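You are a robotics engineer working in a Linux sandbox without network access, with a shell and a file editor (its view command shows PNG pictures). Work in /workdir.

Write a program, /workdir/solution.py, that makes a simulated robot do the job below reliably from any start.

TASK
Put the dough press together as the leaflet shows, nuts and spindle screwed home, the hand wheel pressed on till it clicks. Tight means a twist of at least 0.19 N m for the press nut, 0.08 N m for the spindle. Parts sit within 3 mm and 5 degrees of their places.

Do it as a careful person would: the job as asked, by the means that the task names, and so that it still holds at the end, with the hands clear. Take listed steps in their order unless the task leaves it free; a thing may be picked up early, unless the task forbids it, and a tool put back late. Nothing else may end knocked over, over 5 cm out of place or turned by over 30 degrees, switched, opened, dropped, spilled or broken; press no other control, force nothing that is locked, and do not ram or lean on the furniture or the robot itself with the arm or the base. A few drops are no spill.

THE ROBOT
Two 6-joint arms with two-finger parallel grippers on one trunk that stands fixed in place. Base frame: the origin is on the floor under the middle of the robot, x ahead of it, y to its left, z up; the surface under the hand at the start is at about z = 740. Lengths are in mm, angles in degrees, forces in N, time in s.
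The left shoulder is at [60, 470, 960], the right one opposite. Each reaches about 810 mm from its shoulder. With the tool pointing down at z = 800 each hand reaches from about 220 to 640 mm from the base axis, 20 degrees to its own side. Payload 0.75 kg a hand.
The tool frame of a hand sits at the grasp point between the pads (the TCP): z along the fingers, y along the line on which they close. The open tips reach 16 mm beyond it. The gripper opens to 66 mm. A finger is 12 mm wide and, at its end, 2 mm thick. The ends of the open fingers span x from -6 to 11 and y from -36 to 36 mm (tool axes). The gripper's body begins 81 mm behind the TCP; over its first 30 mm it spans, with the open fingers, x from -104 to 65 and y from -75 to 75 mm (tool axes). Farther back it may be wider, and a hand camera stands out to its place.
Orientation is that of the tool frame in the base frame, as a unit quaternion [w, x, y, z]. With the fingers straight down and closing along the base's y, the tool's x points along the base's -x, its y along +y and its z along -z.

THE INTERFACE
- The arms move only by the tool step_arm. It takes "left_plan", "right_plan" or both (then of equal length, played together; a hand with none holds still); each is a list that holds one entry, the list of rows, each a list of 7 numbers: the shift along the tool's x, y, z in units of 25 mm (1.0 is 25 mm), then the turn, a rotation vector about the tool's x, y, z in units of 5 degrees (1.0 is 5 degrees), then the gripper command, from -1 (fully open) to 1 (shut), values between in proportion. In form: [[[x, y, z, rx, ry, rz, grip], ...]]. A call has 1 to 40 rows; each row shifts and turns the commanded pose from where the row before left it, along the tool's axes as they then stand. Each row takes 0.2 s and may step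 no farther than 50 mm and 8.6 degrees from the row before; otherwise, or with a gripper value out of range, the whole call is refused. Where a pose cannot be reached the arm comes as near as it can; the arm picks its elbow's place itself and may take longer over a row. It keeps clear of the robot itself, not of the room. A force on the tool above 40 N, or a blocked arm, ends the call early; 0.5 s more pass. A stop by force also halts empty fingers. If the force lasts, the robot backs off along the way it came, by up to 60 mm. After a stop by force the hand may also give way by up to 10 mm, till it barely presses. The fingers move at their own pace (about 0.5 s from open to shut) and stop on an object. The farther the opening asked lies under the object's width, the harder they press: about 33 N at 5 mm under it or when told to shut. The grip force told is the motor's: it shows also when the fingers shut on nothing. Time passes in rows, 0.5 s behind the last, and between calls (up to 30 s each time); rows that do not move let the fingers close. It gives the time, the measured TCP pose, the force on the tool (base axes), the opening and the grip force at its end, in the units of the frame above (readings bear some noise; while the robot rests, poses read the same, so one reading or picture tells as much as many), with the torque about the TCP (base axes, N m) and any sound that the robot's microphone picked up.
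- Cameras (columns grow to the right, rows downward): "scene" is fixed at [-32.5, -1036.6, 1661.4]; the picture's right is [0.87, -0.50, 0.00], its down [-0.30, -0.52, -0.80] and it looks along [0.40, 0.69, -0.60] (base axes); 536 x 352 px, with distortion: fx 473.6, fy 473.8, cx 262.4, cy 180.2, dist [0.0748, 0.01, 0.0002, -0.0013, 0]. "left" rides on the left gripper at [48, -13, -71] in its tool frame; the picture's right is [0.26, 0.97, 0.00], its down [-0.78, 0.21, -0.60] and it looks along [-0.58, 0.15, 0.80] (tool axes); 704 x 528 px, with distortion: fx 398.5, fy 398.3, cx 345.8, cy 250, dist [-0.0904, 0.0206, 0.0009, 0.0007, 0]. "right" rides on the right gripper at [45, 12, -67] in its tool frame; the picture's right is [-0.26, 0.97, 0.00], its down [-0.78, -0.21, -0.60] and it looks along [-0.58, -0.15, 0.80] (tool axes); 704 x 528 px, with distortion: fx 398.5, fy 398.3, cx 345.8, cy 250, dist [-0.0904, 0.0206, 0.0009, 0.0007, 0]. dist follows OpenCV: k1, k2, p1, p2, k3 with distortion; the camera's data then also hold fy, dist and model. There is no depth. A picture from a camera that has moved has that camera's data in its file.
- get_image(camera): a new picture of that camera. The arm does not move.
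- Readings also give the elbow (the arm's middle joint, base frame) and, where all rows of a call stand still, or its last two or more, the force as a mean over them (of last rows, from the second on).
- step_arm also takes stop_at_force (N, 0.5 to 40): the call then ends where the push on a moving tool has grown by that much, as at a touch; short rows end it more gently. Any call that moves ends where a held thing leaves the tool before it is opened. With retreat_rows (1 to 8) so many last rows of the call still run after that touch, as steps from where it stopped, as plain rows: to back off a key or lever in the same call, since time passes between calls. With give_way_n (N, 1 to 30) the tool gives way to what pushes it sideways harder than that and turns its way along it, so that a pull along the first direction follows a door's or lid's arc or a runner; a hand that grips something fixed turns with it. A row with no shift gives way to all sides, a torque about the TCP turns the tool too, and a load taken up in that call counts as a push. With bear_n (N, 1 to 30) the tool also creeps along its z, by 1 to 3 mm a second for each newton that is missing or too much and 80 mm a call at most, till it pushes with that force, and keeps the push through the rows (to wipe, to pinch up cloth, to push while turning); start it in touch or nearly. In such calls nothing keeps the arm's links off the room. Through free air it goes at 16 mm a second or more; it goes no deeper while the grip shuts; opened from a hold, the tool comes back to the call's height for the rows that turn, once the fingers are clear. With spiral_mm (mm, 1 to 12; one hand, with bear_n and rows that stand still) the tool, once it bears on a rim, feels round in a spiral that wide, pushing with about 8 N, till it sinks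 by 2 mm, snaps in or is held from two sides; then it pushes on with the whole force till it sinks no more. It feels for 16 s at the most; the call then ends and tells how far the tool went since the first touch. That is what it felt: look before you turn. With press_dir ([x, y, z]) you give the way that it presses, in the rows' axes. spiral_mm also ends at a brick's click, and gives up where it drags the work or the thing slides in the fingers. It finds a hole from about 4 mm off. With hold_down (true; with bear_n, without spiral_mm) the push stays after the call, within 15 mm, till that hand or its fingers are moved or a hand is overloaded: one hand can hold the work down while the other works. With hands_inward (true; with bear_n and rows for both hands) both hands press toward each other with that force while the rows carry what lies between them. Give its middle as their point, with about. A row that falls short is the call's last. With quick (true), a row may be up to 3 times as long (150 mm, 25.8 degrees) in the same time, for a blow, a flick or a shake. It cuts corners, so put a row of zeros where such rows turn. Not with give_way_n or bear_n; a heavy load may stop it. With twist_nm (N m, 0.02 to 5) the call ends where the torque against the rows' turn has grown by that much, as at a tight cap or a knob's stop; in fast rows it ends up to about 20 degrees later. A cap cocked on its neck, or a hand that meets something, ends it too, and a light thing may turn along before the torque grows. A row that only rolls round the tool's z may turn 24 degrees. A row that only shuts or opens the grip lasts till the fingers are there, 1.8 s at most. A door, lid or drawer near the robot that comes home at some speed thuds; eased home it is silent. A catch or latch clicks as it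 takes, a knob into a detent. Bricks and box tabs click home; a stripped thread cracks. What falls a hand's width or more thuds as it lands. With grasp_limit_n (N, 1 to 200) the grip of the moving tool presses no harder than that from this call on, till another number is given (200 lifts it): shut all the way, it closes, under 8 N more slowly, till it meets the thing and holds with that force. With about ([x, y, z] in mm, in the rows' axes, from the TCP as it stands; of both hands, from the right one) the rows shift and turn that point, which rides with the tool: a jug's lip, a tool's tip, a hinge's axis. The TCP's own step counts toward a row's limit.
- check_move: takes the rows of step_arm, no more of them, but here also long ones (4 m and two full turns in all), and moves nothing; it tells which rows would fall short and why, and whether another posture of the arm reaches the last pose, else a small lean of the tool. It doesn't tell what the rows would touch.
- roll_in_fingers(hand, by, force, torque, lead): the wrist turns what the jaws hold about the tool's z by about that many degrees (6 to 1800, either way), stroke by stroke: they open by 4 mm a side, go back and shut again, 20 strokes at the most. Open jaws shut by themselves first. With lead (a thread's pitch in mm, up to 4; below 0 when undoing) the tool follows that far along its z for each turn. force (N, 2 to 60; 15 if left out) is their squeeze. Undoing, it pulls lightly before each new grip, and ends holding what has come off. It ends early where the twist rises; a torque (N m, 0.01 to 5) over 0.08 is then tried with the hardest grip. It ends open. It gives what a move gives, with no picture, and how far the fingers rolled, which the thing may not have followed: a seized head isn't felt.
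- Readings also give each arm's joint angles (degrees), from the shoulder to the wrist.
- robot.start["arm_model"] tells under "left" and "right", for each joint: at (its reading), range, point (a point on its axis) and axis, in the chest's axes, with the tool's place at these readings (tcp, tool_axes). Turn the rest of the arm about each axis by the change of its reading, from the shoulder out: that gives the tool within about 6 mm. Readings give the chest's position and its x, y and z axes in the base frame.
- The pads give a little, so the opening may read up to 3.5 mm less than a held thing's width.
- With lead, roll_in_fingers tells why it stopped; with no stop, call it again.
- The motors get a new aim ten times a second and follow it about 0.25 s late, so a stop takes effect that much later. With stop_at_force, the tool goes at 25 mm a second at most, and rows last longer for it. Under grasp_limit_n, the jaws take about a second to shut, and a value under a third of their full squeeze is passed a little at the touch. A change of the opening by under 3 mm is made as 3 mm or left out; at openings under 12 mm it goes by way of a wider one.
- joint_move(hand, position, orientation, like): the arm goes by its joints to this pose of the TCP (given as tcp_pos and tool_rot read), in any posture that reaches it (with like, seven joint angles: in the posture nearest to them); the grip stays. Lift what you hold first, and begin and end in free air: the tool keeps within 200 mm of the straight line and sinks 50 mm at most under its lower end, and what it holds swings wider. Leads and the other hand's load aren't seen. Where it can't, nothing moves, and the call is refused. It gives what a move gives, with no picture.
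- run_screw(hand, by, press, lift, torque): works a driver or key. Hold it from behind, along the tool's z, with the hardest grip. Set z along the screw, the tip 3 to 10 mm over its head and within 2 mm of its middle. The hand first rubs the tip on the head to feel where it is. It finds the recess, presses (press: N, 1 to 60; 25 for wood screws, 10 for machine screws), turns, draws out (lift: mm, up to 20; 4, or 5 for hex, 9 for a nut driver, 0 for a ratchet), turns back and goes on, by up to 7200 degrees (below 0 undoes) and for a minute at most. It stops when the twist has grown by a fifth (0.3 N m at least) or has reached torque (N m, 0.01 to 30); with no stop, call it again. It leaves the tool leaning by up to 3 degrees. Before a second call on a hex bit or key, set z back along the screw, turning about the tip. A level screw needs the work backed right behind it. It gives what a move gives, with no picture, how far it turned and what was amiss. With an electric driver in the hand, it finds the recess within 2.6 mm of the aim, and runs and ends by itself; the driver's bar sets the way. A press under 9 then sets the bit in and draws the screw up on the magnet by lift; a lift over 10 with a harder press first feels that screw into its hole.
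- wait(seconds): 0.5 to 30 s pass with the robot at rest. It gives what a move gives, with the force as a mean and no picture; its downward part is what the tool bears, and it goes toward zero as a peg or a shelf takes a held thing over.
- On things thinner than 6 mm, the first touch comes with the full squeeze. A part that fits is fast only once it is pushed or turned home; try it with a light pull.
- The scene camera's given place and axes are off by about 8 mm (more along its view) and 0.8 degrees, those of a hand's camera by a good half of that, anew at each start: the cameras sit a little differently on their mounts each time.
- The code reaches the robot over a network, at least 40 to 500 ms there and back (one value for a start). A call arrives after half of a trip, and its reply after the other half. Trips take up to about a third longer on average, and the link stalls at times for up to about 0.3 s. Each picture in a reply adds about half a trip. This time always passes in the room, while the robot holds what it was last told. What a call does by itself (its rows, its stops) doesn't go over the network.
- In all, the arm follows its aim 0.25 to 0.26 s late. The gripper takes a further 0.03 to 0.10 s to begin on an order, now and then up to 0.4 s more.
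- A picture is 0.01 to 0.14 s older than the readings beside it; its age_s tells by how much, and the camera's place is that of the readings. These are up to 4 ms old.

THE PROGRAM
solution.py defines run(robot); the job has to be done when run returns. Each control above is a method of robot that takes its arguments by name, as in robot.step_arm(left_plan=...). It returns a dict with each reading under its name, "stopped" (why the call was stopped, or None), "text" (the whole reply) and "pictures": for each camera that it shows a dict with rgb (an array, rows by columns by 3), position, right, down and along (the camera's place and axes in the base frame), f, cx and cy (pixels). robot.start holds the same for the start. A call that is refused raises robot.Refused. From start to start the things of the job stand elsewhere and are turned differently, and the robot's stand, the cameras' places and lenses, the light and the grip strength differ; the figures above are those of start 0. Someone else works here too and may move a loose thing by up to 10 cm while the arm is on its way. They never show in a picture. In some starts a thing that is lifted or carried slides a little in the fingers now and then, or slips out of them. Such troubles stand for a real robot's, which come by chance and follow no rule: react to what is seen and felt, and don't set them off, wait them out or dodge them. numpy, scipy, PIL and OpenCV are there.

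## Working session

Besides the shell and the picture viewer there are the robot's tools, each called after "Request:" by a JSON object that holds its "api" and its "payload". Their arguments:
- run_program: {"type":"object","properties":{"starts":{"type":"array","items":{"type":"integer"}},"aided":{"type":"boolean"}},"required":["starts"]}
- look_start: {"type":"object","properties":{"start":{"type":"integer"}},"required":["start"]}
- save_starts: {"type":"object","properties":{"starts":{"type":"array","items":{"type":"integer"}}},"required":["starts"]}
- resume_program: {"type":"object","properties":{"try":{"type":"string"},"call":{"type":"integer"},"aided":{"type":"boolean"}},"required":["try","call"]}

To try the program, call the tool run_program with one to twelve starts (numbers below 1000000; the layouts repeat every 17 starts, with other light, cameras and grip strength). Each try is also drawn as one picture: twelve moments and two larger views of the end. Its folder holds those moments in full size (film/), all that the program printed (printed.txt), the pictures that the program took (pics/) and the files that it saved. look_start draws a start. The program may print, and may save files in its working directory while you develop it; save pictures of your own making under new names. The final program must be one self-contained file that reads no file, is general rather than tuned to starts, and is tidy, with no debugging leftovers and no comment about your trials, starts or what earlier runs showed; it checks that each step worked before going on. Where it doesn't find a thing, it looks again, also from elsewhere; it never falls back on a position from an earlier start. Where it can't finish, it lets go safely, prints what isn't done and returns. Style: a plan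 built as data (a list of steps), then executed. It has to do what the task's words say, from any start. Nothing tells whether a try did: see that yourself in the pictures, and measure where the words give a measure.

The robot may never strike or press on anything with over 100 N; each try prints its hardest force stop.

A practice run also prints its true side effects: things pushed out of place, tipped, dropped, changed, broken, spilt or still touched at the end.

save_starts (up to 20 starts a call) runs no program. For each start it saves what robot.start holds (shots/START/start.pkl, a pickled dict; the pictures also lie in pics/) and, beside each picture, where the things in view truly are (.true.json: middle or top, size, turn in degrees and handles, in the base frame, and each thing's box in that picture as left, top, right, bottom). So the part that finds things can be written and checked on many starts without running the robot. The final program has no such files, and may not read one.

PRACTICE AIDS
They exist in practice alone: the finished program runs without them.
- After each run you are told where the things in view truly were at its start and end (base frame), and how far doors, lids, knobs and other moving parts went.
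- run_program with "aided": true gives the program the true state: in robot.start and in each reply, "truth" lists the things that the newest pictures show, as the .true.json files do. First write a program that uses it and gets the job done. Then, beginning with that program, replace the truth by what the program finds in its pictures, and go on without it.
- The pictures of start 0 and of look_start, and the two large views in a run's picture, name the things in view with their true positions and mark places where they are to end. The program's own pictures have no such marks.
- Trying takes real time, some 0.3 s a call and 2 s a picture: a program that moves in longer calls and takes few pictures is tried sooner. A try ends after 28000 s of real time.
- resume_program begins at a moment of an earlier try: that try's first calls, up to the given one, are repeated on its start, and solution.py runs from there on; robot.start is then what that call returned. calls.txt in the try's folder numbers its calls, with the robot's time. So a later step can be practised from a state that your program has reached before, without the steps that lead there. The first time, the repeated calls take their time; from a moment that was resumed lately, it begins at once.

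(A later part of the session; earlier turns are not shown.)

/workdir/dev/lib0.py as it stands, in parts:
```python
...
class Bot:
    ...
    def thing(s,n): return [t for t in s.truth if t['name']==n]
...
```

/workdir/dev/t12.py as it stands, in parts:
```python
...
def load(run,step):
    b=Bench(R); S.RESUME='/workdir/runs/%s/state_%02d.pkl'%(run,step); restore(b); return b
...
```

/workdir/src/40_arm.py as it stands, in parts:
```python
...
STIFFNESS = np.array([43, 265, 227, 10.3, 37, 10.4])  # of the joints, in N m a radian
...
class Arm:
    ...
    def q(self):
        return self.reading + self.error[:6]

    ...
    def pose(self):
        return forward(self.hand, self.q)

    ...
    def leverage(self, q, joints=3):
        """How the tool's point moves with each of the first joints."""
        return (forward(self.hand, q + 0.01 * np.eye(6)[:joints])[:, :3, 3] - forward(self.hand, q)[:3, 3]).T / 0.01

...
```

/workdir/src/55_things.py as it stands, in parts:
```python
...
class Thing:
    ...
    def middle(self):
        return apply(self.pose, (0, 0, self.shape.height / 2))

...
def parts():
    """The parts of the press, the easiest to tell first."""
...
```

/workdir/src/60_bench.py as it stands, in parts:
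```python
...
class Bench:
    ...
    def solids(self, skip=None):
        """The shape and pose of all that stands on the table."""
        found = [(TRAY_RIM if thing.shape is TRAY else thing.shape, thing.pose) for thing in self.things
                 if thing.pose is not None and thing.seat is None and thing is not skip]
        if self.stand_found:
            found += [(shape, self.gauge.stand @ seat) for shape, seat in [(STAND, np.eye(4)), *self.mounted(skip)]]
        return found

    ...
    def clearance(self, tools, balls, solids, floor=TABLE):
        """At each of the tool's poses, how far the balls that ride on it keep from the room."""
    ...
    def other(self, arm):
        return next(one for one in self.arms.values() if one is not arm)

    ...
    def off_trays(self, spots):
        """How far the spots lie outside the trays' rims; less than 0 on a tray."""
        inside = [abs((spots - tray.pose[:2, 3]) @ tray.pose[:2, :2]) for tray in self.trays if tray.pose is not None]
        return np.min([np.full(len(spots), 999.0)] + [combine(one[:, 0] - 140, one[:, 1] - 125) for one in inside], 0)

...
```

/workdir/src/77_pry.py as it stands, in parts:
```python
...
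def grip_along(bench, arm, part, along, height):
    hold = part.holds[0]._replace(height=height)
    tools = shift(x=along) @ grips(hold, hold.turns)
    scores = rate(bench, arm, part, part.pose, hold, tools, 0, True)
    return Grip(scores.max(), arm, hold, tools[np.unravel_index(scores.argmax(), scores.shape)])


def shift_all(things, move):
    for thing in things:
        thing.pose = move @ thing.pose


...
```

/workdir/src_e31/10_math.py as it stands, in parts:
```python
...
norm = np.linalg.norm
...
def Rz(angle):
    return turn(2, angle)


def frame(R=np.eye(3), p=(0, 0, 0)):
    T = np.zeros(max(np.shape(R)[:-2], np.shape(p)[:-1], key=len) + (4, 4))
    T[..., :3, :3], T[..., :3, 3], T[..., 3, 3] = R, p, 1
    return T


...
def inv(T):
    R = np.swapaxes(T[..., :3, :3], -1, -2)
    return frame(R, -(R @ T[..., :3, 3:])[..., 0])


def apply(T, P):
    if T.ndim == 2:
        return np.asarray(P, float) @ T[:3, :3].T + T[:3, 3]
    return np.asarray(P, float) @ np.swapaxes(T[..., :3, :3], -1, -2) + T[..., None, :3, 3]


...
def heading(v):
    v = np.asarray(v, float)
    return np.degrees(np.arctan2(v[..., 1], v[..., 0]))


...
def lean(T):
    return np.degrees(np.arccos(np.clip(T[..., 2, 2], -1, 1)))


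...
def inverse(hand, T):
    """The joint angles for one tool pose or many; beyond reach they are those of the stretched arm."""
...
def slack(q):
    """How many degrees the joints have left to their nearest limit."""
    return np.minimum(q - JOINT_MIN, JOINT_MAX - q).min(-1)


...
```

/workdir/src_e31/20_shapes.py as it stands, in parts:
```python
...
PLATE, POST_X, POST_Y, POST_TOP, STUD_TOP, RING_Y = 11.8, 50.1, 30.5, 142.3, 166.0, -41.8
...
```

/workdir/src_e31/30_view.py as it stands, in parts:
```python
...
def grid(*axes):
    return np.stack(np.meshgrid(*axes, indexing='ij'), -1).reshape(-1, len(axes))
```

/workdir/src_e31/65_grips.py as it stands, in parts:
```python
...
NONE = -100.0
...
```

```bash
cd /workdir; sed -n 75,268p src/60_bench.py
```

```text
        for cost, i, j in sorted(choices):
            if best and cost >= best[0]:
                break
            across = np.linspace(columns[0][i], columns[1][j], 16)
            room = self.clearance(forward(arm.hand, across), balls, solids).min()
            if best is None or cost + max(18 - room, 0) < best[0]:
                best = cost + max(18 - room, 0), room, columns[0][:i + 1], across, columns[1][j::-1]
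        log('  route', arm.hand, goal[:3, 3], 'cost', best[0], 'room', best[1], len(best[2]), len(best[4]))  #dbg
        if best[1] < 2:
            raise Trouble('no free way for the %s hand' % arm.hand)
        return best[2:]

    def go(self, arm, goal):
        """Takes the hand through free air to the goal, with the other hand out of the way."""
        self.park(self.other(arm))
        self.travel(arm, goal)

    def travel(self, arm, goal):
        arm.parked = False
        for _ in range(3):
            up, across, down = self.route(arm, goal)
            if arm.lost and len(up) > 1:
                arm.follow(up, 0.4)
                up = up[:0]
            if arm.lost:
                arm.regain()
            paces = np.r_[np.linspace(0.25, 0.8, len(up)), np.full(len(across), 0.7 if arm.held else 1), np.linspace(0.8, 0.25, len(down))]
            if arm.follow(np.vstack([up, across, down]), paces):
                return
        raise Trouble('the %s arm is held up' % arm.hand)

    def park(self, arm):
        if not arm.parked:
            self.travel(arm, pointing(arm.hand, (320, 430 * SIDE[arm.hand], 1020)))
            arm.parked, arm.opening = True, 0 if arm.held else FULL_OPENING

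    def viewpoint(self, arm, point, distance, pitch=0, roll=0, row=-0.2):
        """A pose within reach from which the hand's camera sees the point."""
        for more in range(0, 60, 4):
            T = pointing(arm.hand, point, pitch + more, roll)
            T[:3, 3] -= T[:3, :3] @ (arm.mount @ [0, row * (distance + more), distance + more, 1])[:3]
            if slack(inverse(arm.hand, T)) > 1 and self.clearance(T[None], self.balls(arm), self.solids())[0] > 20:
                return T
        return None

    def look(self, arm, *where):
        """A picture from a viewpoint; empty fingers open wide for it."""
        opening, arm.opening = arm.opening, arm.opening if arm.held else FULL_OPENING
        T = self.viewpoint(arm, *where)
        wide, arm.opening = arm.opening, opening
        if T is not None:
            self.go(arm, T)
            if arm.opening != wide:
                arm.set_opening(wide)
        return arm.picture()

    def landmark(self, arm):
        """The shape by which the stand is told, and what may hide it, in the stand's frame."""
        yoke = self.parts['yoke']
        hiding = [(arm.held.shape, inv(self.gauge.stand) @ arm.pose @ arm.grip)] if arm.held else []
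        return STAND if yoke.seat is None else YOKED_STAND, self.mounted(yoke) + hiding

    def see_stand(self, view):
        """The stand's pose as this picture shows it, or None."""
        match = self.gauge.see_stand(view, *self.landmark(view.arm))
        self.stand_touched &= match is None
        return match and view.arm.camera(view) @ match.pose

    def touch_stand(self):
        self.gauge.loosen(1.5)
        self.stand_touched = True

    def free_spots(self, spots, radius, skip=None):
        """Those of the spots where a thing of this radius has room beside the known ones."""
        spots = spots[(spots[:, 0] > ROBOT_FRONT + radius) & (spots[:, 0] < self.far_edge + 10 - radius)]
        for shape, pose in self.solids(skip):
            if shape is not TRAY_RIM:
                spots = spots[shape.distance(apply(inv(pose), np.c_[spots, np.full(len(spots), TRAY_FLOOR + 6)])) > radius]
        return spots

    def off_trays(self, spots):
        """How far the spots lie outside the trays' rims; less than 0 on a tray."""
        inside = [abs((spots - tray.pose[:2, 3]) @ tray.pose[:2, :2]) for tray in self.trays if tray.pose is not None]
        return np.min([np.full(len(spots), 999.0)] + [combine(one[:, 0] - 140, one[:, 1] - 125) for one in inside], 0)

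    def lies(self, part, spots):
        """How a part may lie over the spots.  One that has fallen may also be on the stand, or lean on something."""
        sizes, floor = (part.shape.radius, part.shape.height / 2), (TABLE + TRAY_FLOOR) / 2
        free = self.free_spots(spots, min(sizes) - 5, part)
        if not part.dropped:
            return [(part.shape.rests[:1], free, floor, 0.5)]
        on_stand = spots[plate_distance(self.gauge.state[None, 24:], spots) < 0]
        P = np.c_[spots, np.full(len(spots), TRAY_FLOOR + 6)]
        room = np.min([shape.distance(apply(inv(pose), P)) for shape, pose in self.solids(part)], 0)
        levels = [RING_FLOOR, CRADLE_TOP] + [POST_TOP + YOKE_BAR] * (self.parts['yoke'].seat is not None)
        return [*[([tilt], free, floor, 0.5) for tilt in part.shape.rests],
                *[(part.shape.rests, on_stand, TABLE + level, 3) for level in levels],
                (range(15, 170, 15 if len(spots) < 1000 else 30), spots[(room > -15) & (room < max(sizes) + 5)], floor, 8)]

    def is_taken(self, thing, pose):
        """Whether something else fills the room that the thing would take at this pose."""
        core = apply(pose, thing.shape.core)
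        return any((shape.distance(apply(inv(T), core)) < -0.5).mean() > 0.3 for shape, T in self.solids(thing))

    def sightings(self, thing, views, around=None, reach=0):
        """Searches the views for the thing; the best sighting comes first."""
        if thing.shape is TRAY:
            spots = grid(np.arange(420, 640, 8.0), SIDE[thing.hand] * np.arange(110, 480, 8.0))
            lies, yaws = [([0], spots, TABLE + 2, 0.5)], np.arange(-20, 21, 4)
        else:
            spots = grid(np.arange(190, 790, 4.0), np.arange(-680, 680, 4.0))
            if around is not None:
                spots = spots[norm(spots - around[:2], axis=1) < reach]
            for wrong in thing.mistaken:
                spots = spots[norm(spots - wrong[:2], axis=1) > 15]
            lies, yaws = self.lies(thing, spots), None
        found = [one for view in views for lie in lies for one in search(view, thing.shape, *lie, self.solids(thing), yaws)
                 if thing.believes(one) and one.paint >= 0.55]
        if thing.shape is TRAY:
            return sorted(found, key=lambda one: -sum(agreement(view, TRAY, one.pose) for view in views))
        found = [one for one in found if not self.is_taken(thing, one.pose)]
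        found.sort(key=lambda one: -(weight(one) if thing.dropped else one.merit) - 0.1 * (self.off_trays(one.pose[None, :2, 3])[0] < 0))
        log('  find', thing.name, [(one.pose[:3, 3].round().tolist(), round(lean(one.pose)), *np.round(one[1:], 2).tolist()) for one in found[:3]])  #dbg
        return found

    def find(self, thing, *where):
        for sighting in self.sightings(thing, *where)[:1]:
            thing.pose = sighting.pose

    def measure(self, part, view, sigma):
        """Measures a loose part from near by, and gives the sighting if it is to be believed.  Where its place is
        known only roughly, it may as well lie the other way round; one that has fallen may lean on something."""
        others = self.solids(part)
        best = sight(view, part.shape, part.pose, sigma, others, min(sigma, 3))
        log('  loose', part.name, round(lean(part.pose)), best[1:], between(part.pose, best.pose))  #dbg
        for other in self.sightings(part, [view], part.middle, 45)[:1] if sigma > 5 else []:
            if weight(other) > weight(best) + 0.05 or not part.believes(best):
                best = other
        if part.dropped or part.shape is SPINDLE:
            other = sight(view, part.shape, best.pose, 2, others, 4, 8)
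            log('  leaning', round(lean(other.pose)), other[1:])  #dbg
            best = other if other.quality > best.quality + 0.08 else best
        snap(part.name, view, [(part.shape, best.pose)])  #dbg
        if part.dropped: log('  measured', part.name, apply(best.pose, (0, 0, part.shape.height / 2)), round(lean(best.pose)), best[1:], 'truly', truly(part))  #dbg
        if not part.believes(best):
            return None
        part.pose = best.pose
        part.last = part.middle
        return best

    def inspect(self, arm, part):
        """Takes a close look at what may be the part.  One that has fallen should show alike from a second side."""
        first = self.measure(part, self.look(arm, part.middle, 175, 0, 0, -0.05), 7)
        if not first or not part.dropped:
            return first
        for roll in (75, -75):
            view = self.look(arm, part.middle, 175, 0, roll, -0.05)
            second = sight(view, part.shape, first.pose, 2.5, self.solids(part), 2.5, 2)
            log('  second side', second[1:], between(first.pose, second.pose))  #dbg
            snap('side', view, [(part.shape, second.pose)])  #dbg
            if part.believes(second) and norm(between(first.pose, second.pose)[:3]) < 8:
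                return first
        return first._replace(quality=0, merit=first.merit - 1)

    def lookouts(self, part):
        """The arms and ways of looking for a part: about where it was last, then all over the table."""
        arms = sorted(self.arms.values(), key=lambda arm: (arm.parked, arm.hand != part.hand))
        if part.last is not None:
            spot = (*part.last[:2], TABLE + 10)
            near = [arm for arm in arms if norm(spot - SHOULDER[arm.hand]) < 780]
            yield from ((arm, spot, *way) for arm in near for way in ((280, 0, 0), (340, 0, 60), (300, 25, -60)))
        for arm in sorted(arms, key=lambda arm: arm.hand != part.hand):
            yield from ((arm, (x, SIDE[arm.hand] * y, TABLE + 10), distance, pitch, 0, -0.12) for (x, y), distance, pitch in LOOKOUTS)

    def look_for(self, part):
        """Searches for a part, and takes a closer look at all that may be it."""
        maybe, seen = [], []
        for arm, *where in self.lookouts(part):
            part.pose = None
            view = self.look(arm, *where)
            snap('lookout', view, [])  #dbg
            for sighting in self.sightings(part, [view])[:2]:
                part.pose = sighting.pose
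                if all(norm(part.middle - spot) > 20 for spot in seen):
                    seen.append(part.middle)
                    near = arm if norm(part.middle - SHOULDER[arm.hand]) < 740 else self.arms['left' if part.middle[1] > 0 else 'right']
                    close = self.inspect(near, part)
                    if close and part.is_sure(close):
                        return
                    maybe += [close] * bool(close)
        part.pose, part.dropped = max(maybe, key=lambda one: one.merit).pose if maybe else None, True
        if not maybe:
            part.mistaken = []
            raise Trouble('the %s is nowhere to be seen' % part.name)
```

```bash
cd /workdir; cat > dev/t33.py <<'EOF'
import sys; sys.argv=['x']
exec(open('/workdir/dev/t12.py').read().split("if __name__")[0])
b=load('026_start64',10); part=b.parts['yoke']; bench=b
tray=b.trays[1]; arm=b.arms['right']; other=b.arms['left']
print('tray',tray.pose[:3,3],heading(tray.pose[:2,0]),'yoke',part.pose[:3,3],heading(part.pose[:2,0]),'stand',b.gauge.state[24:], 'left tray', b.trays[0].pose[:3,3])
for t in b.things:
    if t.pose is not None and t.seat is None: print(t.name, t.middle.round())
if bench.off_trays(apply(part.pose, [(POST_X, 0, 0)])[:, :2])[0] < 0: part.pose = part.pose @ frame(Rz(180))
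load_ = [thing for thing in bench.things if thing is part or thing.pose is not None and thing.seat is None and (abs(apply(inv(tray.pose), thing.middle)[:2]) < (140, 125)).all()]
others = [solid for solid in bench.solids() if all(solid[1] is not thing.pose for thing in load_)]
floor = np.c_[grid(np.linspace(-140, 140, 20), np.linspace(-125, 125, 18), [6]), np.zeros(360)]
start, grip, side = part.pose, grip_along(bench, arm, part, -30, 8), 1
ways = grid(np.arange(-200, 41, 20), side * np.arange(0, 201, 20), side * np.array([0, 10, 20]))
for x,y,turn in ways[np.argsort(norm(ways, axis=1))]:
    move = frame(Rz(turn), start[:3, 3] + (x, y, 0)) @ frame(p=-start[:3, 3])
    if bench.clearance((move @ tray.pose)[None], floor, others, 0)[0] > 3 and slack(inverse(arm.hand, move @ start @ grip.tool)) > 0:
        shift_all(load_, move)
        g = grip_along(bench, other, part, POST_X, 5)
        if g.score>NONE:
            T=part.pose@g.tool; q=inverse('left',T)
            J=np.degrees(other.leverage(q,6))/1000; C=J@np.diag(1/STIFFNESS)@J.T
            print(x,y,turn,'score %.1f'%g.score,'lean %.0f'%(180-lean(T)),q.round(),'K eig',(1/np.linalg.eigvalsh(C)/1000).round(2))
        shift_all(load_, inv(move))
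EOF
python dev/t33.py; grep -n "JOINT_M" src/10_math.py | head -3
```

```text
tray [ 517.47 -285.53  742.25] 1.5628468033844538 yoke [ 602.72 -164.89  743.1 ] 91.86621714233408 stand [297.05  35.8  166.35] left tray [515.36 236.4  743.36]
left tray [515. 236. 750.]
right tray [ 517. -286.  749.]
yoke [ 603. -165.  753.]
hand wheel [ 510. -308.  750.]
first nut [ 411. -239.  749.]
second nut [ 273. -235.  749.]
spindle [ 534. -383.  753.]
socket [ 517. -225.  752.]
-80 40 20 score -1.7 lean 40 [ 47.  67.  46.  26.  32. 141.] K eig [3.47 0.26 0.08]
-80 60 10 score -2.4 lean 40 [ 43.  67.  46.  36.  39. 122.] K eig [2.74 0.26 0.08]
-80 60 20 score -0.4 lean 40 [ 46.  63.  55.  31.  29. 135.] K eig [3.42 0.27 0.09]
-100 20 20 score -1.9 lean 40 [ 50.  67.  45.  23.  31. 146.] K eig [3.61 0.26 0.08]
-100 40 10 score -1.6 lean 40 [ 45.  67.  46.  35.  37. 125.] K eig [2.88 0.26 0.08]
-100 40 20 score -0.6 lean 40 [ 48.  63.  54.  28.  27. 140.] K eig [3.56 0.27 0.09]
-80 80 10 score -0.8 lean 35 [ 42.  65.  47.  30.  42. 126.] K eig [2.41 0.27 0.08]
-80 80 20 score 0.2 lean 35 [ 45.  61.  55.  25.  33. 140.] K eig [2.87 0.28 0.09]
-100 60 10 score -0.8 lean 35 [ 45.  65.  48.  29.  41. 129.] K eig [2.51 0.27 0.08]
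-100 60 20 score 0.5 lean 40 [ 47.  60.  61.  33.  25. 133.] K eig [3.52 0.28 0.09]
-80 100 0 score -1.1 lean 40 [ 37.  66.  48.  43.  47. 105.] K eig [2.08 0.25 0.09]
-80 100 10 score 0.6 lean 40 [ 40.  60.  60.  44.  35. 110.] K eig [2.63 0.27 0.09]
-100 80 10 score 0.4 lean 35 [ 43.  61.  55.  32.  38. 124.] K eig [2.48 0.28 0.09]
-100 80 20 score 1.2 lean 35 [ 46.  58.  62.  26.  29. 139.] K eig [2.95 0.28 0.09]
-120 60 20 score 1.1 lean 35 [ 49.  58.  61.  23.  29. 144.] K eig [3.03 0.28 0.09]
-100 100 10 score 1.5 lean 40 [ 41.  57.  66.  47.  32. 107.] K eig [2.72 0.29 0.09]
-100 100 20 score 2.3 lean 25 [ 46.  60.  53.  13.  44. -29.] K eig [2.13 0.3  0.09]
-80 120 10 score 1.4 lean 40 [ 38.  58.  65.  48.  34. 105.] K eig [2.57 0.28 0.09]
-120 80 20 score 2.2 lean 25 [ 49.  61.  52.  11.  44. -26.] K eig [2.16 0.3  0.09]
-100 120 10 score 2.3 lean 25 [ 43.  60.  54.  19.  47. -46.] K eig [1.95 0.3  0.09]
-100 120 20 score 3.3 lean 25 [ 45.  57.  60.  15.  41. -32.] K eig [2.15 0.3  0.09]
-120 100 20 score 3.3 lean 25 [ 48.  57.  59.  13.  41. -29.] K eig [2.19 0.3  0.09]
-120 120 20 score 3.8 lean 20 [ 47.  56.  59.  10.  46. -27.] K eig [1.92 0.32 0.09]
-120 140 20 score 4.3 lean 15 [ 46.  56.  58.   7.  52. -26.] K eig [1.7  0.34 0.09]
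-140 120 20 score 4.3 lean 15 [ 49.  57.  57.   6.  52. -22.] K eig [1.71 0.34 0.09]
-140 140 20 score 4.7 lean 10 [ 48.  57.  57.   4.  57. -22.] K eig [1.53 0.36 0.09]
114:JOINT_MIN = np.array([-170, -98, 27, -120, 14, -171])
115:JOINT_MAX = np.array([170, 66, 168, 120, 122, 171])
156:    return np.clip(inverse(hand, within_reach(hand, T)), JOINT_MIN - beyond, JOINT_MAX + beyond)
```

```bash
cd /workdir; cat src/70_setup.py; grep -n "TRAY" src/20_shapes.py; sed -n 1,60p src/85_seat.py
```

```text
# ---------------------------------------------------------------- getting to know the arms and the bench

def check_cameras(bench):
    """Raises both hands and learns from the fingers how each camera sits."""
    for hand, arm in bench.arms.items():
        arm.regain()
        arm.parked = False
        arm.glide(shift(z=max(0, 1000 - arm.pose[2, 3])) @ arm.pose, 0.8)
        for y in (370, 300, 440):
            arm.follow(np.linspace(arm.aim, inverse(hand, pointing(hand, (400, SIDE[hand] * y, 1050), 50)), 20)[1:])
            views = []
            for opening in (25, 45, FULL_OPENING):
                arm.set_opening(opening)
                views.append((arm.picture(masked=False), arm.gap))
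            if bench.gauge.see_fingers(arm, views):
                break
        else:
            raise Trouble('the %s camera does not show the fingers' % hand)
        bench.park(arm)


def find_stand(bench, arm, reach=None):
    """Searches for the stand from several sides: within reach of where it was, then all over the table."""
    for middle, reach in [(bench.gauge.state[24:26].copy(), reach)] * bool(reach) + [(np.array([480.0, 0]), 220)]:
        for aside, roll in (((0, 0), 0), ((0, 90), 0), ((0, -90), 0), ((-110, 0), 40), ((90, 0), -40)):
            view = bench.look(arm, (*(middle + aside), TABLE + 40), 420, 10, roll, -0.18)
            if bench.gauge.find_stand(view, *bench.landmark(arm), middle, reach):
                bench.stand_found, bench.stand_touched = True, False
                return
    raise Trouble('the stand is nowhere to be seen')


def refind_stand(bench, arm):
    """Finds the stand again after it was touched."""
    if bench.see_stand(bench.look(arm, apply(bench.gauge.stand, (0, 0, 70)), *STAND_VIEWS[0])) is None:
        find_stand(bench, arm, 66)
    bench.see_stand(bench.look(arm, apply(bench.gauge.stand, (0, 0, 70)), *STAND_VIEWS[1]))


def study_stand(bench, arm):
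    """Looks at the stand from four sides, which also tells the arm's errors."""
    for _ in range(3):
        if not bench.stand_found:
            find_stand(bench, arm)
        middle = apply(bench.gauge.stand, (0, 0, 50))
        if sum(bench.see_stand(bench.look(arm, middle, *way)) is not None for way in STAND_VIEWS) >= 3:
            return
        bench.stand_found = False
    raise Trouble('the stand cannot be made out')


def survey(bench, hand):
    """Finds the stand, the tray and the parts on one hand's side."""
    arm, tray = bench.arms[hand], bench.trays[hand == 'right']
    study_stand(bench, arm)
    views = [bench.look(arm, (x, SIDE[hand] * y, TABLE + 10), distance, pitch, 0, -0.12) for (x, y), distance, pitch in LOOKOUTS[::-1]]
    for view in views:
        bench.see_stand(view)
    bench.find(tray, views[1:])
    middle = np.array([480, SIDE[hand] * 280]) if tray.pose is None else tray.middle
    for thing in bench.things[2:]:
        if thing.hand == hand:
            bench.find(thing, views, middle, 120 if thing is bench.socket else 340)
    for view in views[1::3]: snap('survey', view, bench.solids())  #dbg
190:TRAY = Shape(188, 14, Box((-140, -125, 0), (140, 125, 4), 'B', step=8, trim=14), *RIMS, finish='blue', period=180)
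191:TRAY_RIM = Shape(188, 14, *RIMS)


# ---------------------------------------------------------------- putting parts on the press

# Where a part ends in the stand's frame, how far above that it first meets what guides it, how far above it
# the fingers stop lowering it, the part that guides it, the turns at which it fits, whether it may be
# rubbed about to find its way in, and how far it sinks by itself once it is let go.
Seat = namedtuple('Seat', 'part place entry stop base turns rub fall', defaults=[0, None, ANY_TURN, True, 0])
Thread = namedtuple('Thread', 'pitch twist')
HALF_STROKE = 160
COVERED_BY = {'noodle die': 'barrel', 'ribbon die': 'first nut', 'barrel': 'yoke', 'piston': 'yoke', 'yoke': 'first nut'}


def sight_mounted(bench, view, stand, part, place, *sigmas):
    others = [(STAND, stand)] + [(shape, stand @ seat) for shape, seat in bench.mounted(part)]
    if view.arm.held:
        others.append((view.arm.held.shape, view.arm.pose @ view.arm.grip))
    return sight(view, part.shape, stand @ place, sigmas[0], others, *sigmas[1:])


def aim(bench, arm, seat):
    """Where the stand is against the held part; None if the picture does not show both."""
    view = arm.picture()
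    stand = bench.see_stand(view) if measure_held(arm, view) else None
    snap('aim', view, [(bench.landmark(arm)[0], bench.gauge.stand if stand is None else stand), (arm.held.shape, arm.pose @ arm.grip)])  #dbg
    if stand is not None and seat.base:
        base = bench.parts[seat.base]
        sighting = sight_mounted(bench, view, stand, base, base.seat, 0.5, 0.5, 0.4)
        log('  base', base.name, sighting[1:], between(stand @ base.seat, sighting.pose))  #dbg
        if sighting.quality > base.least:
            stand[:2, 3] += (sighting.pose - stand @ base.seat)[:2, 3]
    if stand is not None: compare(bench, arm, stand)  #dbg
    return stand


def line_up(bench, arm, seat):
    """Brings the held part to just above its seat's entry, and gives its pose in the stand's frame and its goal."""
    goal = best_turn(bench, arm, shift(z=seat.stop) @ bench.gauge.stand @ seat.place, seat.turns)
    if goal is None:
        raise Trouble('the %s cannot be brought to its place in this grip' % seat.part)
    place = inv(bench.gauge.stand) @ shift(z=-seat.stop) @ goal

    def hover(stand, rise):
        return shift(z=seat.entry + rise) @ stand @ place @ inv(arm.grip)

    bench.go(arm, hover(bench.gauge.stand, 30))
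    for last in (False, True):
        stand = aim(bench, arm, seat)
        if stand is None and bench.stand_touched:
            refind_stand(bench, bench.other(arm))
            return line_up(bench, arm, seat)
        stand = bench.gauge.stand if stand is None else stand
        if not last or norm(between(arm.pose, hover(stand, 14))[3:]) > 1.5:
            arm.glide(hover(stand, 14 - 3 * last), 0.1)
    arm.creep(hover(stand, 0), (7, 4, 2.5), 1.1)
    return place, stand @ place


def short_of(arm, goal):
    return (arm.pose @ arm.grip - goal)[2, 3]
```

```bash
cd /workdir; grep -n "SOCKET\|^RIMS" -A1 src/20_shapes.py; grep -n "socket" src/*.py | cut -c1-160; cat dev/build.py; sed -n 60,259p src/85_seat.py
```

```text
188:RIMS = [Box((-140, s * 121, 4), (140, s * 125, 14), 'T', (0,), 8, 14) for s in (-1, 1)]
189:RIMS += [Box((s * 136, -125, 4), (s * 140, 125, 14), 'T', (1,), 8, 14) for s in (-1, 1)]
190-TRAY = Shape(188, 14, Box((-140, -125, 0), (140, 125, 4), 'B', step=8, trim=14), *RIMS, finish='blue', period=180)
--
211:SOCKET = Shape(13, 20, Tube(12, 0, 20, 'TBSt', 6.6, count=32))
212-
src/60_bench.py:18:        self.socket = Thing('socket', SOCKET, 'right', least=0.55)
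src/60_bench.py:19:        self.things = [*self.trays, *self.parts.values(), self.socket]
src/70_setup.py:65:            bench.find(thing, views, middle, 120 if thing is bench.socket else 340)
import glob, sys, re
mode = sys.argv[1] if len(sys.argv) > 1 else 'dev'
s = ''.join(open(f).read() for f in sorted(glob.glob('/workdir/src/*.py')))
if mode == 'final':
    s = ''.join(l for l in s.splitlines(True) if not l.rstrip().endswith('#dbg'))
else:
    import os; s += open('/workdir/dev/dbg.py').read().replace('@TEST@', 'TEST=' + os.environ.get('TEST', ''))
    import os
    s += open('/workdir/dev/exp.py').read() if os.environ.get('TEST') else ''
    s += '\nSTOP = %s\n' % os.environ.get('STOP', 99)
    s += 'INJECT = %s\n' % os.environ.get('INJECT', 0)
    if mode != 'dev':
        d = glob.glob('/workdir/runs/%s*' % mode)[0]
        s += '\nRESUME = %r\n' % ('%s/state_%02d.pkl' % (d, int(sys.argv[2])))
        import pickle; print(d, 'calls', pickle.load(open('%s/state_%02d.pkl' % (d, int(sys.argv[2])), 'rb'))['calls'])
compile(s, 'solution.py', 'exec')
open('/workdir/solution.py', 'w').write(s)
print(len(s.splitlines()), 'lines')
    return (arm.pose @ arm.grip - goal)[2, 3]


def lower_in(bench, arm, seat):
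    """Lowers the held part into its guide, and gives its goal."""
    def sink(height):
        miss = arm.miss(shift(z=height) @ goal @ inv(arm.grip))
        arm.budge(np.r_[0.6 * miss[:2], miss[2] - 2.5])
        log('  sunk', seat.entry, between(goal, arm.pose @ arm.grip), arm.reply[arm.hand + '_contact_force'])  #dbg

    def entered():
        stand = aim(bench, arm, seat)
        off = between(goal if stand is None else stand @ place, arm.pose @ arm.grip)
        log('  entered', stand is not None, off)  #dbg
        return norm(off[:2]) < 3.5 and off[2] < seat.entry - min(2.5, seat.entry / 4) and norm(off[3:5]) < 7

    for _ in range(4):
        place, goal = line_up(bench, arm, seat)
        sink(max(seat.entry - 5, seat.stop))
        bench.touch_stand()
        if seat.rub and short_of(arm, goal) > seat.entry - 2.3:
            arm.feel(6, 4)
            log('  felt', seat.entry, between(goal, arm.pose @ arm.grip), arm.reply[arm.hand + '_contact_force'], extra(arm.reply))  #dbg
        if entered():
            if short_of(arm, goal) > seat.stop + 2:
                sink(seat.stop)
            if short_of(arm, goal) < (seat.entry + seat.stop) / 2 + 1:
                return goal
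        arm.glide(shift(z=seat.entry + 15 - short_of(arm, goal)) @ arm.pose, 0.1, free=False)
    raise Trouble('the %s does not go in' % seat.part)


def watch(bench, arm, part, place, suits=lambda off: True):
    """Measures a part that should be on the press about at place, from other sides too if it does not seem to be.
    Gives its pose and by how much its middle is off."""
    sighting = None
    for way in (None, (200, 10, 0), (240, 10, 70), (240, 25, -70)):
        view = arm.picture() if way is None else bench.look(arm, apply(bench.gauge.stand @ place, (0, 0, 10)), *way)
        stand = bench.see_stand(view)
        if stand is None and way is not None and bench.stand_touched:
            refind_stand(bench, arm)
            continue
        stand, middle = bench.gauge.stand if stand is None else stand, shift(z=part.shape.height / 2)
        one = sight_mounted(bench, view, stand, part, place, 1, 2.5, 1.5)
        off = between(stand @ place @ middle, one.pose @ middle)
        log('  watch', part.name, one[1:], off, 'z', (inv(stand) @ one.pose)[2, 3], 'tcp', apply(inv(stand), arm.pose[:3, 3]))  #dbg
        snap('watch', view, [(bench.landmark(arm)[0], stand), (part.shape, one.pose)])  #dbg
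        compare(bench, arm, stand)  #dbg
        if one.quality > max(part.least - 0.05, 0.45) and one.paint > 0.2:
            sighting = one
            if suits(off):
                return one.pose, off
    part.lose((bench.gauge.stand @ place)[:3, 3])
    part.pose = sighting and sighting.pose
    raise Trouble('the %s is not at its place' % part.name)


def seated(off):
    return norm(off[:2]) < 2.5 and abs(off[2]) < 2.6 and norm(off[3:5]) < 2.5 and abs(off[5]) < 4.5


def release(bench, arm, seat, goal, height=0):
    """Lets go of a part that is to stay at this height over its place."""
    part = arm.held
    let_go(arm, 45)
    bench.touch_stand()
    part.seat = shift(z=height) @ seat.place @ frame(Rz(heading(goal[:2, 0]) - bench.gauge.state[26]))


def lay_in(bench, seat):
    """Lays a part in its seat."""
    part = bench.parts[seat.part]
    if part.seat is None:
        arm = fetch(bench, part, shift(z=seat.stop) @ seat.place, seat.turns)
        release(bench, arm, seat, lower_in(bench, arm, seat))
    watch(bench, bench.at_work, part, part.seat, seated)


def review(bench, seats):
    """Looks whether a part that slipped has fallen into its seat, and whether the parts that lie open on the press
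    are still in place; those that are not count as loose again."""
    arm = bench.at_work
    for seat in seats:
        part, place = bench.parts[seat.part], shift(z=seat.stop - seat.fall) @ seat.place
        if part.is_lost and norm(part.last[:2] - (bench.gauge.stand @ place)[:2, 3]) < 45:
            with suppress(Trouble):
                watch(bench, arm, part, place, lambda off: norm(off[:3]) < 3.5 and norm(off[3:5]) < 5)
                part.seat, part.pose = place, bench.gauge.stand @ place
    for name, cover in COVERED_BY.items():
        part = bench.parts[name]
        if part.seat is not None and bench.parts[cover].seat is None:
            with suppress(Trouble):
                watch(bench, arm, part, part.seat, seated)


def surround(bench, arm, part, aside):
    """Measures how high a screwed part stands, and brings the open fingers round it, with its axis aside of theirs."""
    hold, last = part.holds[0], arm.pose
    pose, off = watch(bench, arm, part, part.seat, lambda off: norm(off[:2]) < 4)
    part.seat = shift(z=off[2]) @ part.seat
    tool = within_reach(arm.hand, pointing(arm.hand, apply(pose, (0, 0, hold.height)), 0, arm.rolled)) @ shift(-aside, 0, -hold.pad[1])
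    if norm(arm.miss(tool)) > 12:
        if norm(arm.miss(tool)[:2]) > 5 or norm(between(last, arm.pose)) > 5:
            bench.go(arm, shift(z=35) @ tool)
            return surround(bench, arm, part, aside)
        arm.glide(shift(z=part.shape.height - hold.height + 8) @ tool, 0.1)
        arm.creep(tool, (10, 4, 0.5))
    for _ in range(2):
        miss = arm.miss(tool)
        log('   centre', miss)  #dbg
        if norm(miss[:2]) > 12:
            raise Trouble('the fingers do not get round the %s' % part.name)
        if norm(miss[:2]) > 1.2 or abs(miss[2]) > 1.8:
            arm.budge(0.7 * miss)


def clamp(arm, part):
    arm.set_opening(0)
    if abs(arm.gap - part.holds[0].width + 1) > 4:
        arm.set_opening(part.holds[0].opening)
        raise Trouble('the fingers do not hold the %s' % part.name)


def tighten(arm, part, enough):
    """Turns on in small steps, until the twist is enough or the pads slip; gives the twist that the wrist bore."""
    clamp(arm, part)
    twists, most = [0, 0], 0
    for _ in range(10):
        arm.roll(1.5 if twists[-1] > enough - 0.05 else 3)
        twists.append(arm.twist)
        log('  tighten', 'twist', round(arm.twist, 3), 'rolled', arm.rolled, 'lag', arm.reading - arm.command, arm.gap, extra(arm.reply))  #dbg
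        most = max(most, np.mean(twists[-3:]))
        if most > enough or np.mean(twists[-2:]) < most - 0.06:
            break
    arm.set_opening(part.holds[0].opening)
    return most


def screw_in(bench, seat, thread):
    """Starts a part on its thread, and screws it down stroke by stroke until it is tight."""
    part = bench.parts[seat.part]
    if part.seat is None:
        arm = fetch(bench, part, shift(z=seat.stop) @ seat.place, seat.turns)
        goal = lower_in(bench, arm, seat)
        release(bench, arm, seat, goal, short_of(arm, goal))
    arm, hold = bench.arms['right'], part.holds[0]
    arm.opening = hold.opening
    bench.go(arm, pointing(arm.hand, apply(bench.gauge.stand @ part.seat, (0, 0, hold.height + 45)), 0, -HALF_STROKE))
    surround(bench, arm, part, hold.pad[0])
    heights, twists = [], []
    for _ in range(int(1.5 * seat.entry / thread.pitch) + 8):
        heights.append((part.seat - seat.place)[2, 3])
        clamp(arm, part)
        if heights[-1] > max(heights[0] - 1, 3):
            arm.budge(np.array([0, 0, -2.0]))
        free = arm.roll(HALF_STROKE - arm.rolled, 23.5 if heights[-1] > thread.pitch + 1 else 8, twist_nm=0.12)
        log('  stroke', heights[-1], free, 'twist', arm.twist, 'rolled', arm.rolled, 'lag', arm.reading - arm.command, arm.gap, extra(arm.reply))  #dbg
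        arm.set_opening(hold.opening)
        bench.touch_stand()
        sag = TABLE + seat.place[2, 3] + hold.height + hold.pad[1] - arm.pose[2, 3]
        if sag > 2.5:
            arm.glide(shift(z=sag + 1) @ arm.pose, 0.1, free=False)
        arm.roll(-HALF_STROKE - arm.rolled)
        surround(bench, arm, part, hold.pad[0] if free else 3.5)
        if free:
            continue
        twists.append(tighten(arm, part, thread.twist + 0.13))
        if (part.seat - seat.place)[2, 3] > 3.5 and twists.pop() > 0.18:
            arm.roll(-arm.rolled)
            clamp(arm, part)
            arm.roll(-HALF_STROKE)
        elif twists and max(twists) > thread.twist + (0.13, 0.06, 0.03, 0)[min(len(twists), 4) - 1]:
            arm.glide(shift(z=40) @ arm.pose, 0.15, free=False)
            bench.touch_stand()
            watch(bench, arm, part, seat.place, seated)
            part.seat = seat.place
            return
    raise Trouble('the %s does not come tight' % part.name)


def press_on(bench, seat):
    """Presses a part on until it clicks: in the fingers, or with their tips if it is on already."""
    part, arm = bench.parts[seat.part], bench.arms['right']
    clicks = sum(one.clicks for one in bench.arms.values())
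    if part.seat is None:
        arm = fetch(bench, part, seat.place, seat.turns)
        goal = lower_in(bench, arm, seat)
        arm.press(32)
        release(bench, arm, seat, goal)
    else:
        arm.opening = 0
        tips = pointing(arm.hand, apply(bench.gauge.stand @ part.seat, (0, 0, part.shape.height))) @ shift(-3.7, 0, -15.5)
        bench.go(arm, shift(z=25) @ tips)
        arm.creep(tips, (12, 4, -1))
        arm.press(36)
        arm.glide(shift(z=40) @ arm.pose, 0.15, free=False)
        arm.set_opening(FULL_OPENING)
    watch(bench, arm, part, part.seat, lambda off: norm(off[:2]) < 3)
    if sum(one.clicks for one in bench.arms.values()) == clicks:
        raise Trouble('the %s has not clicked' % part.name)
```

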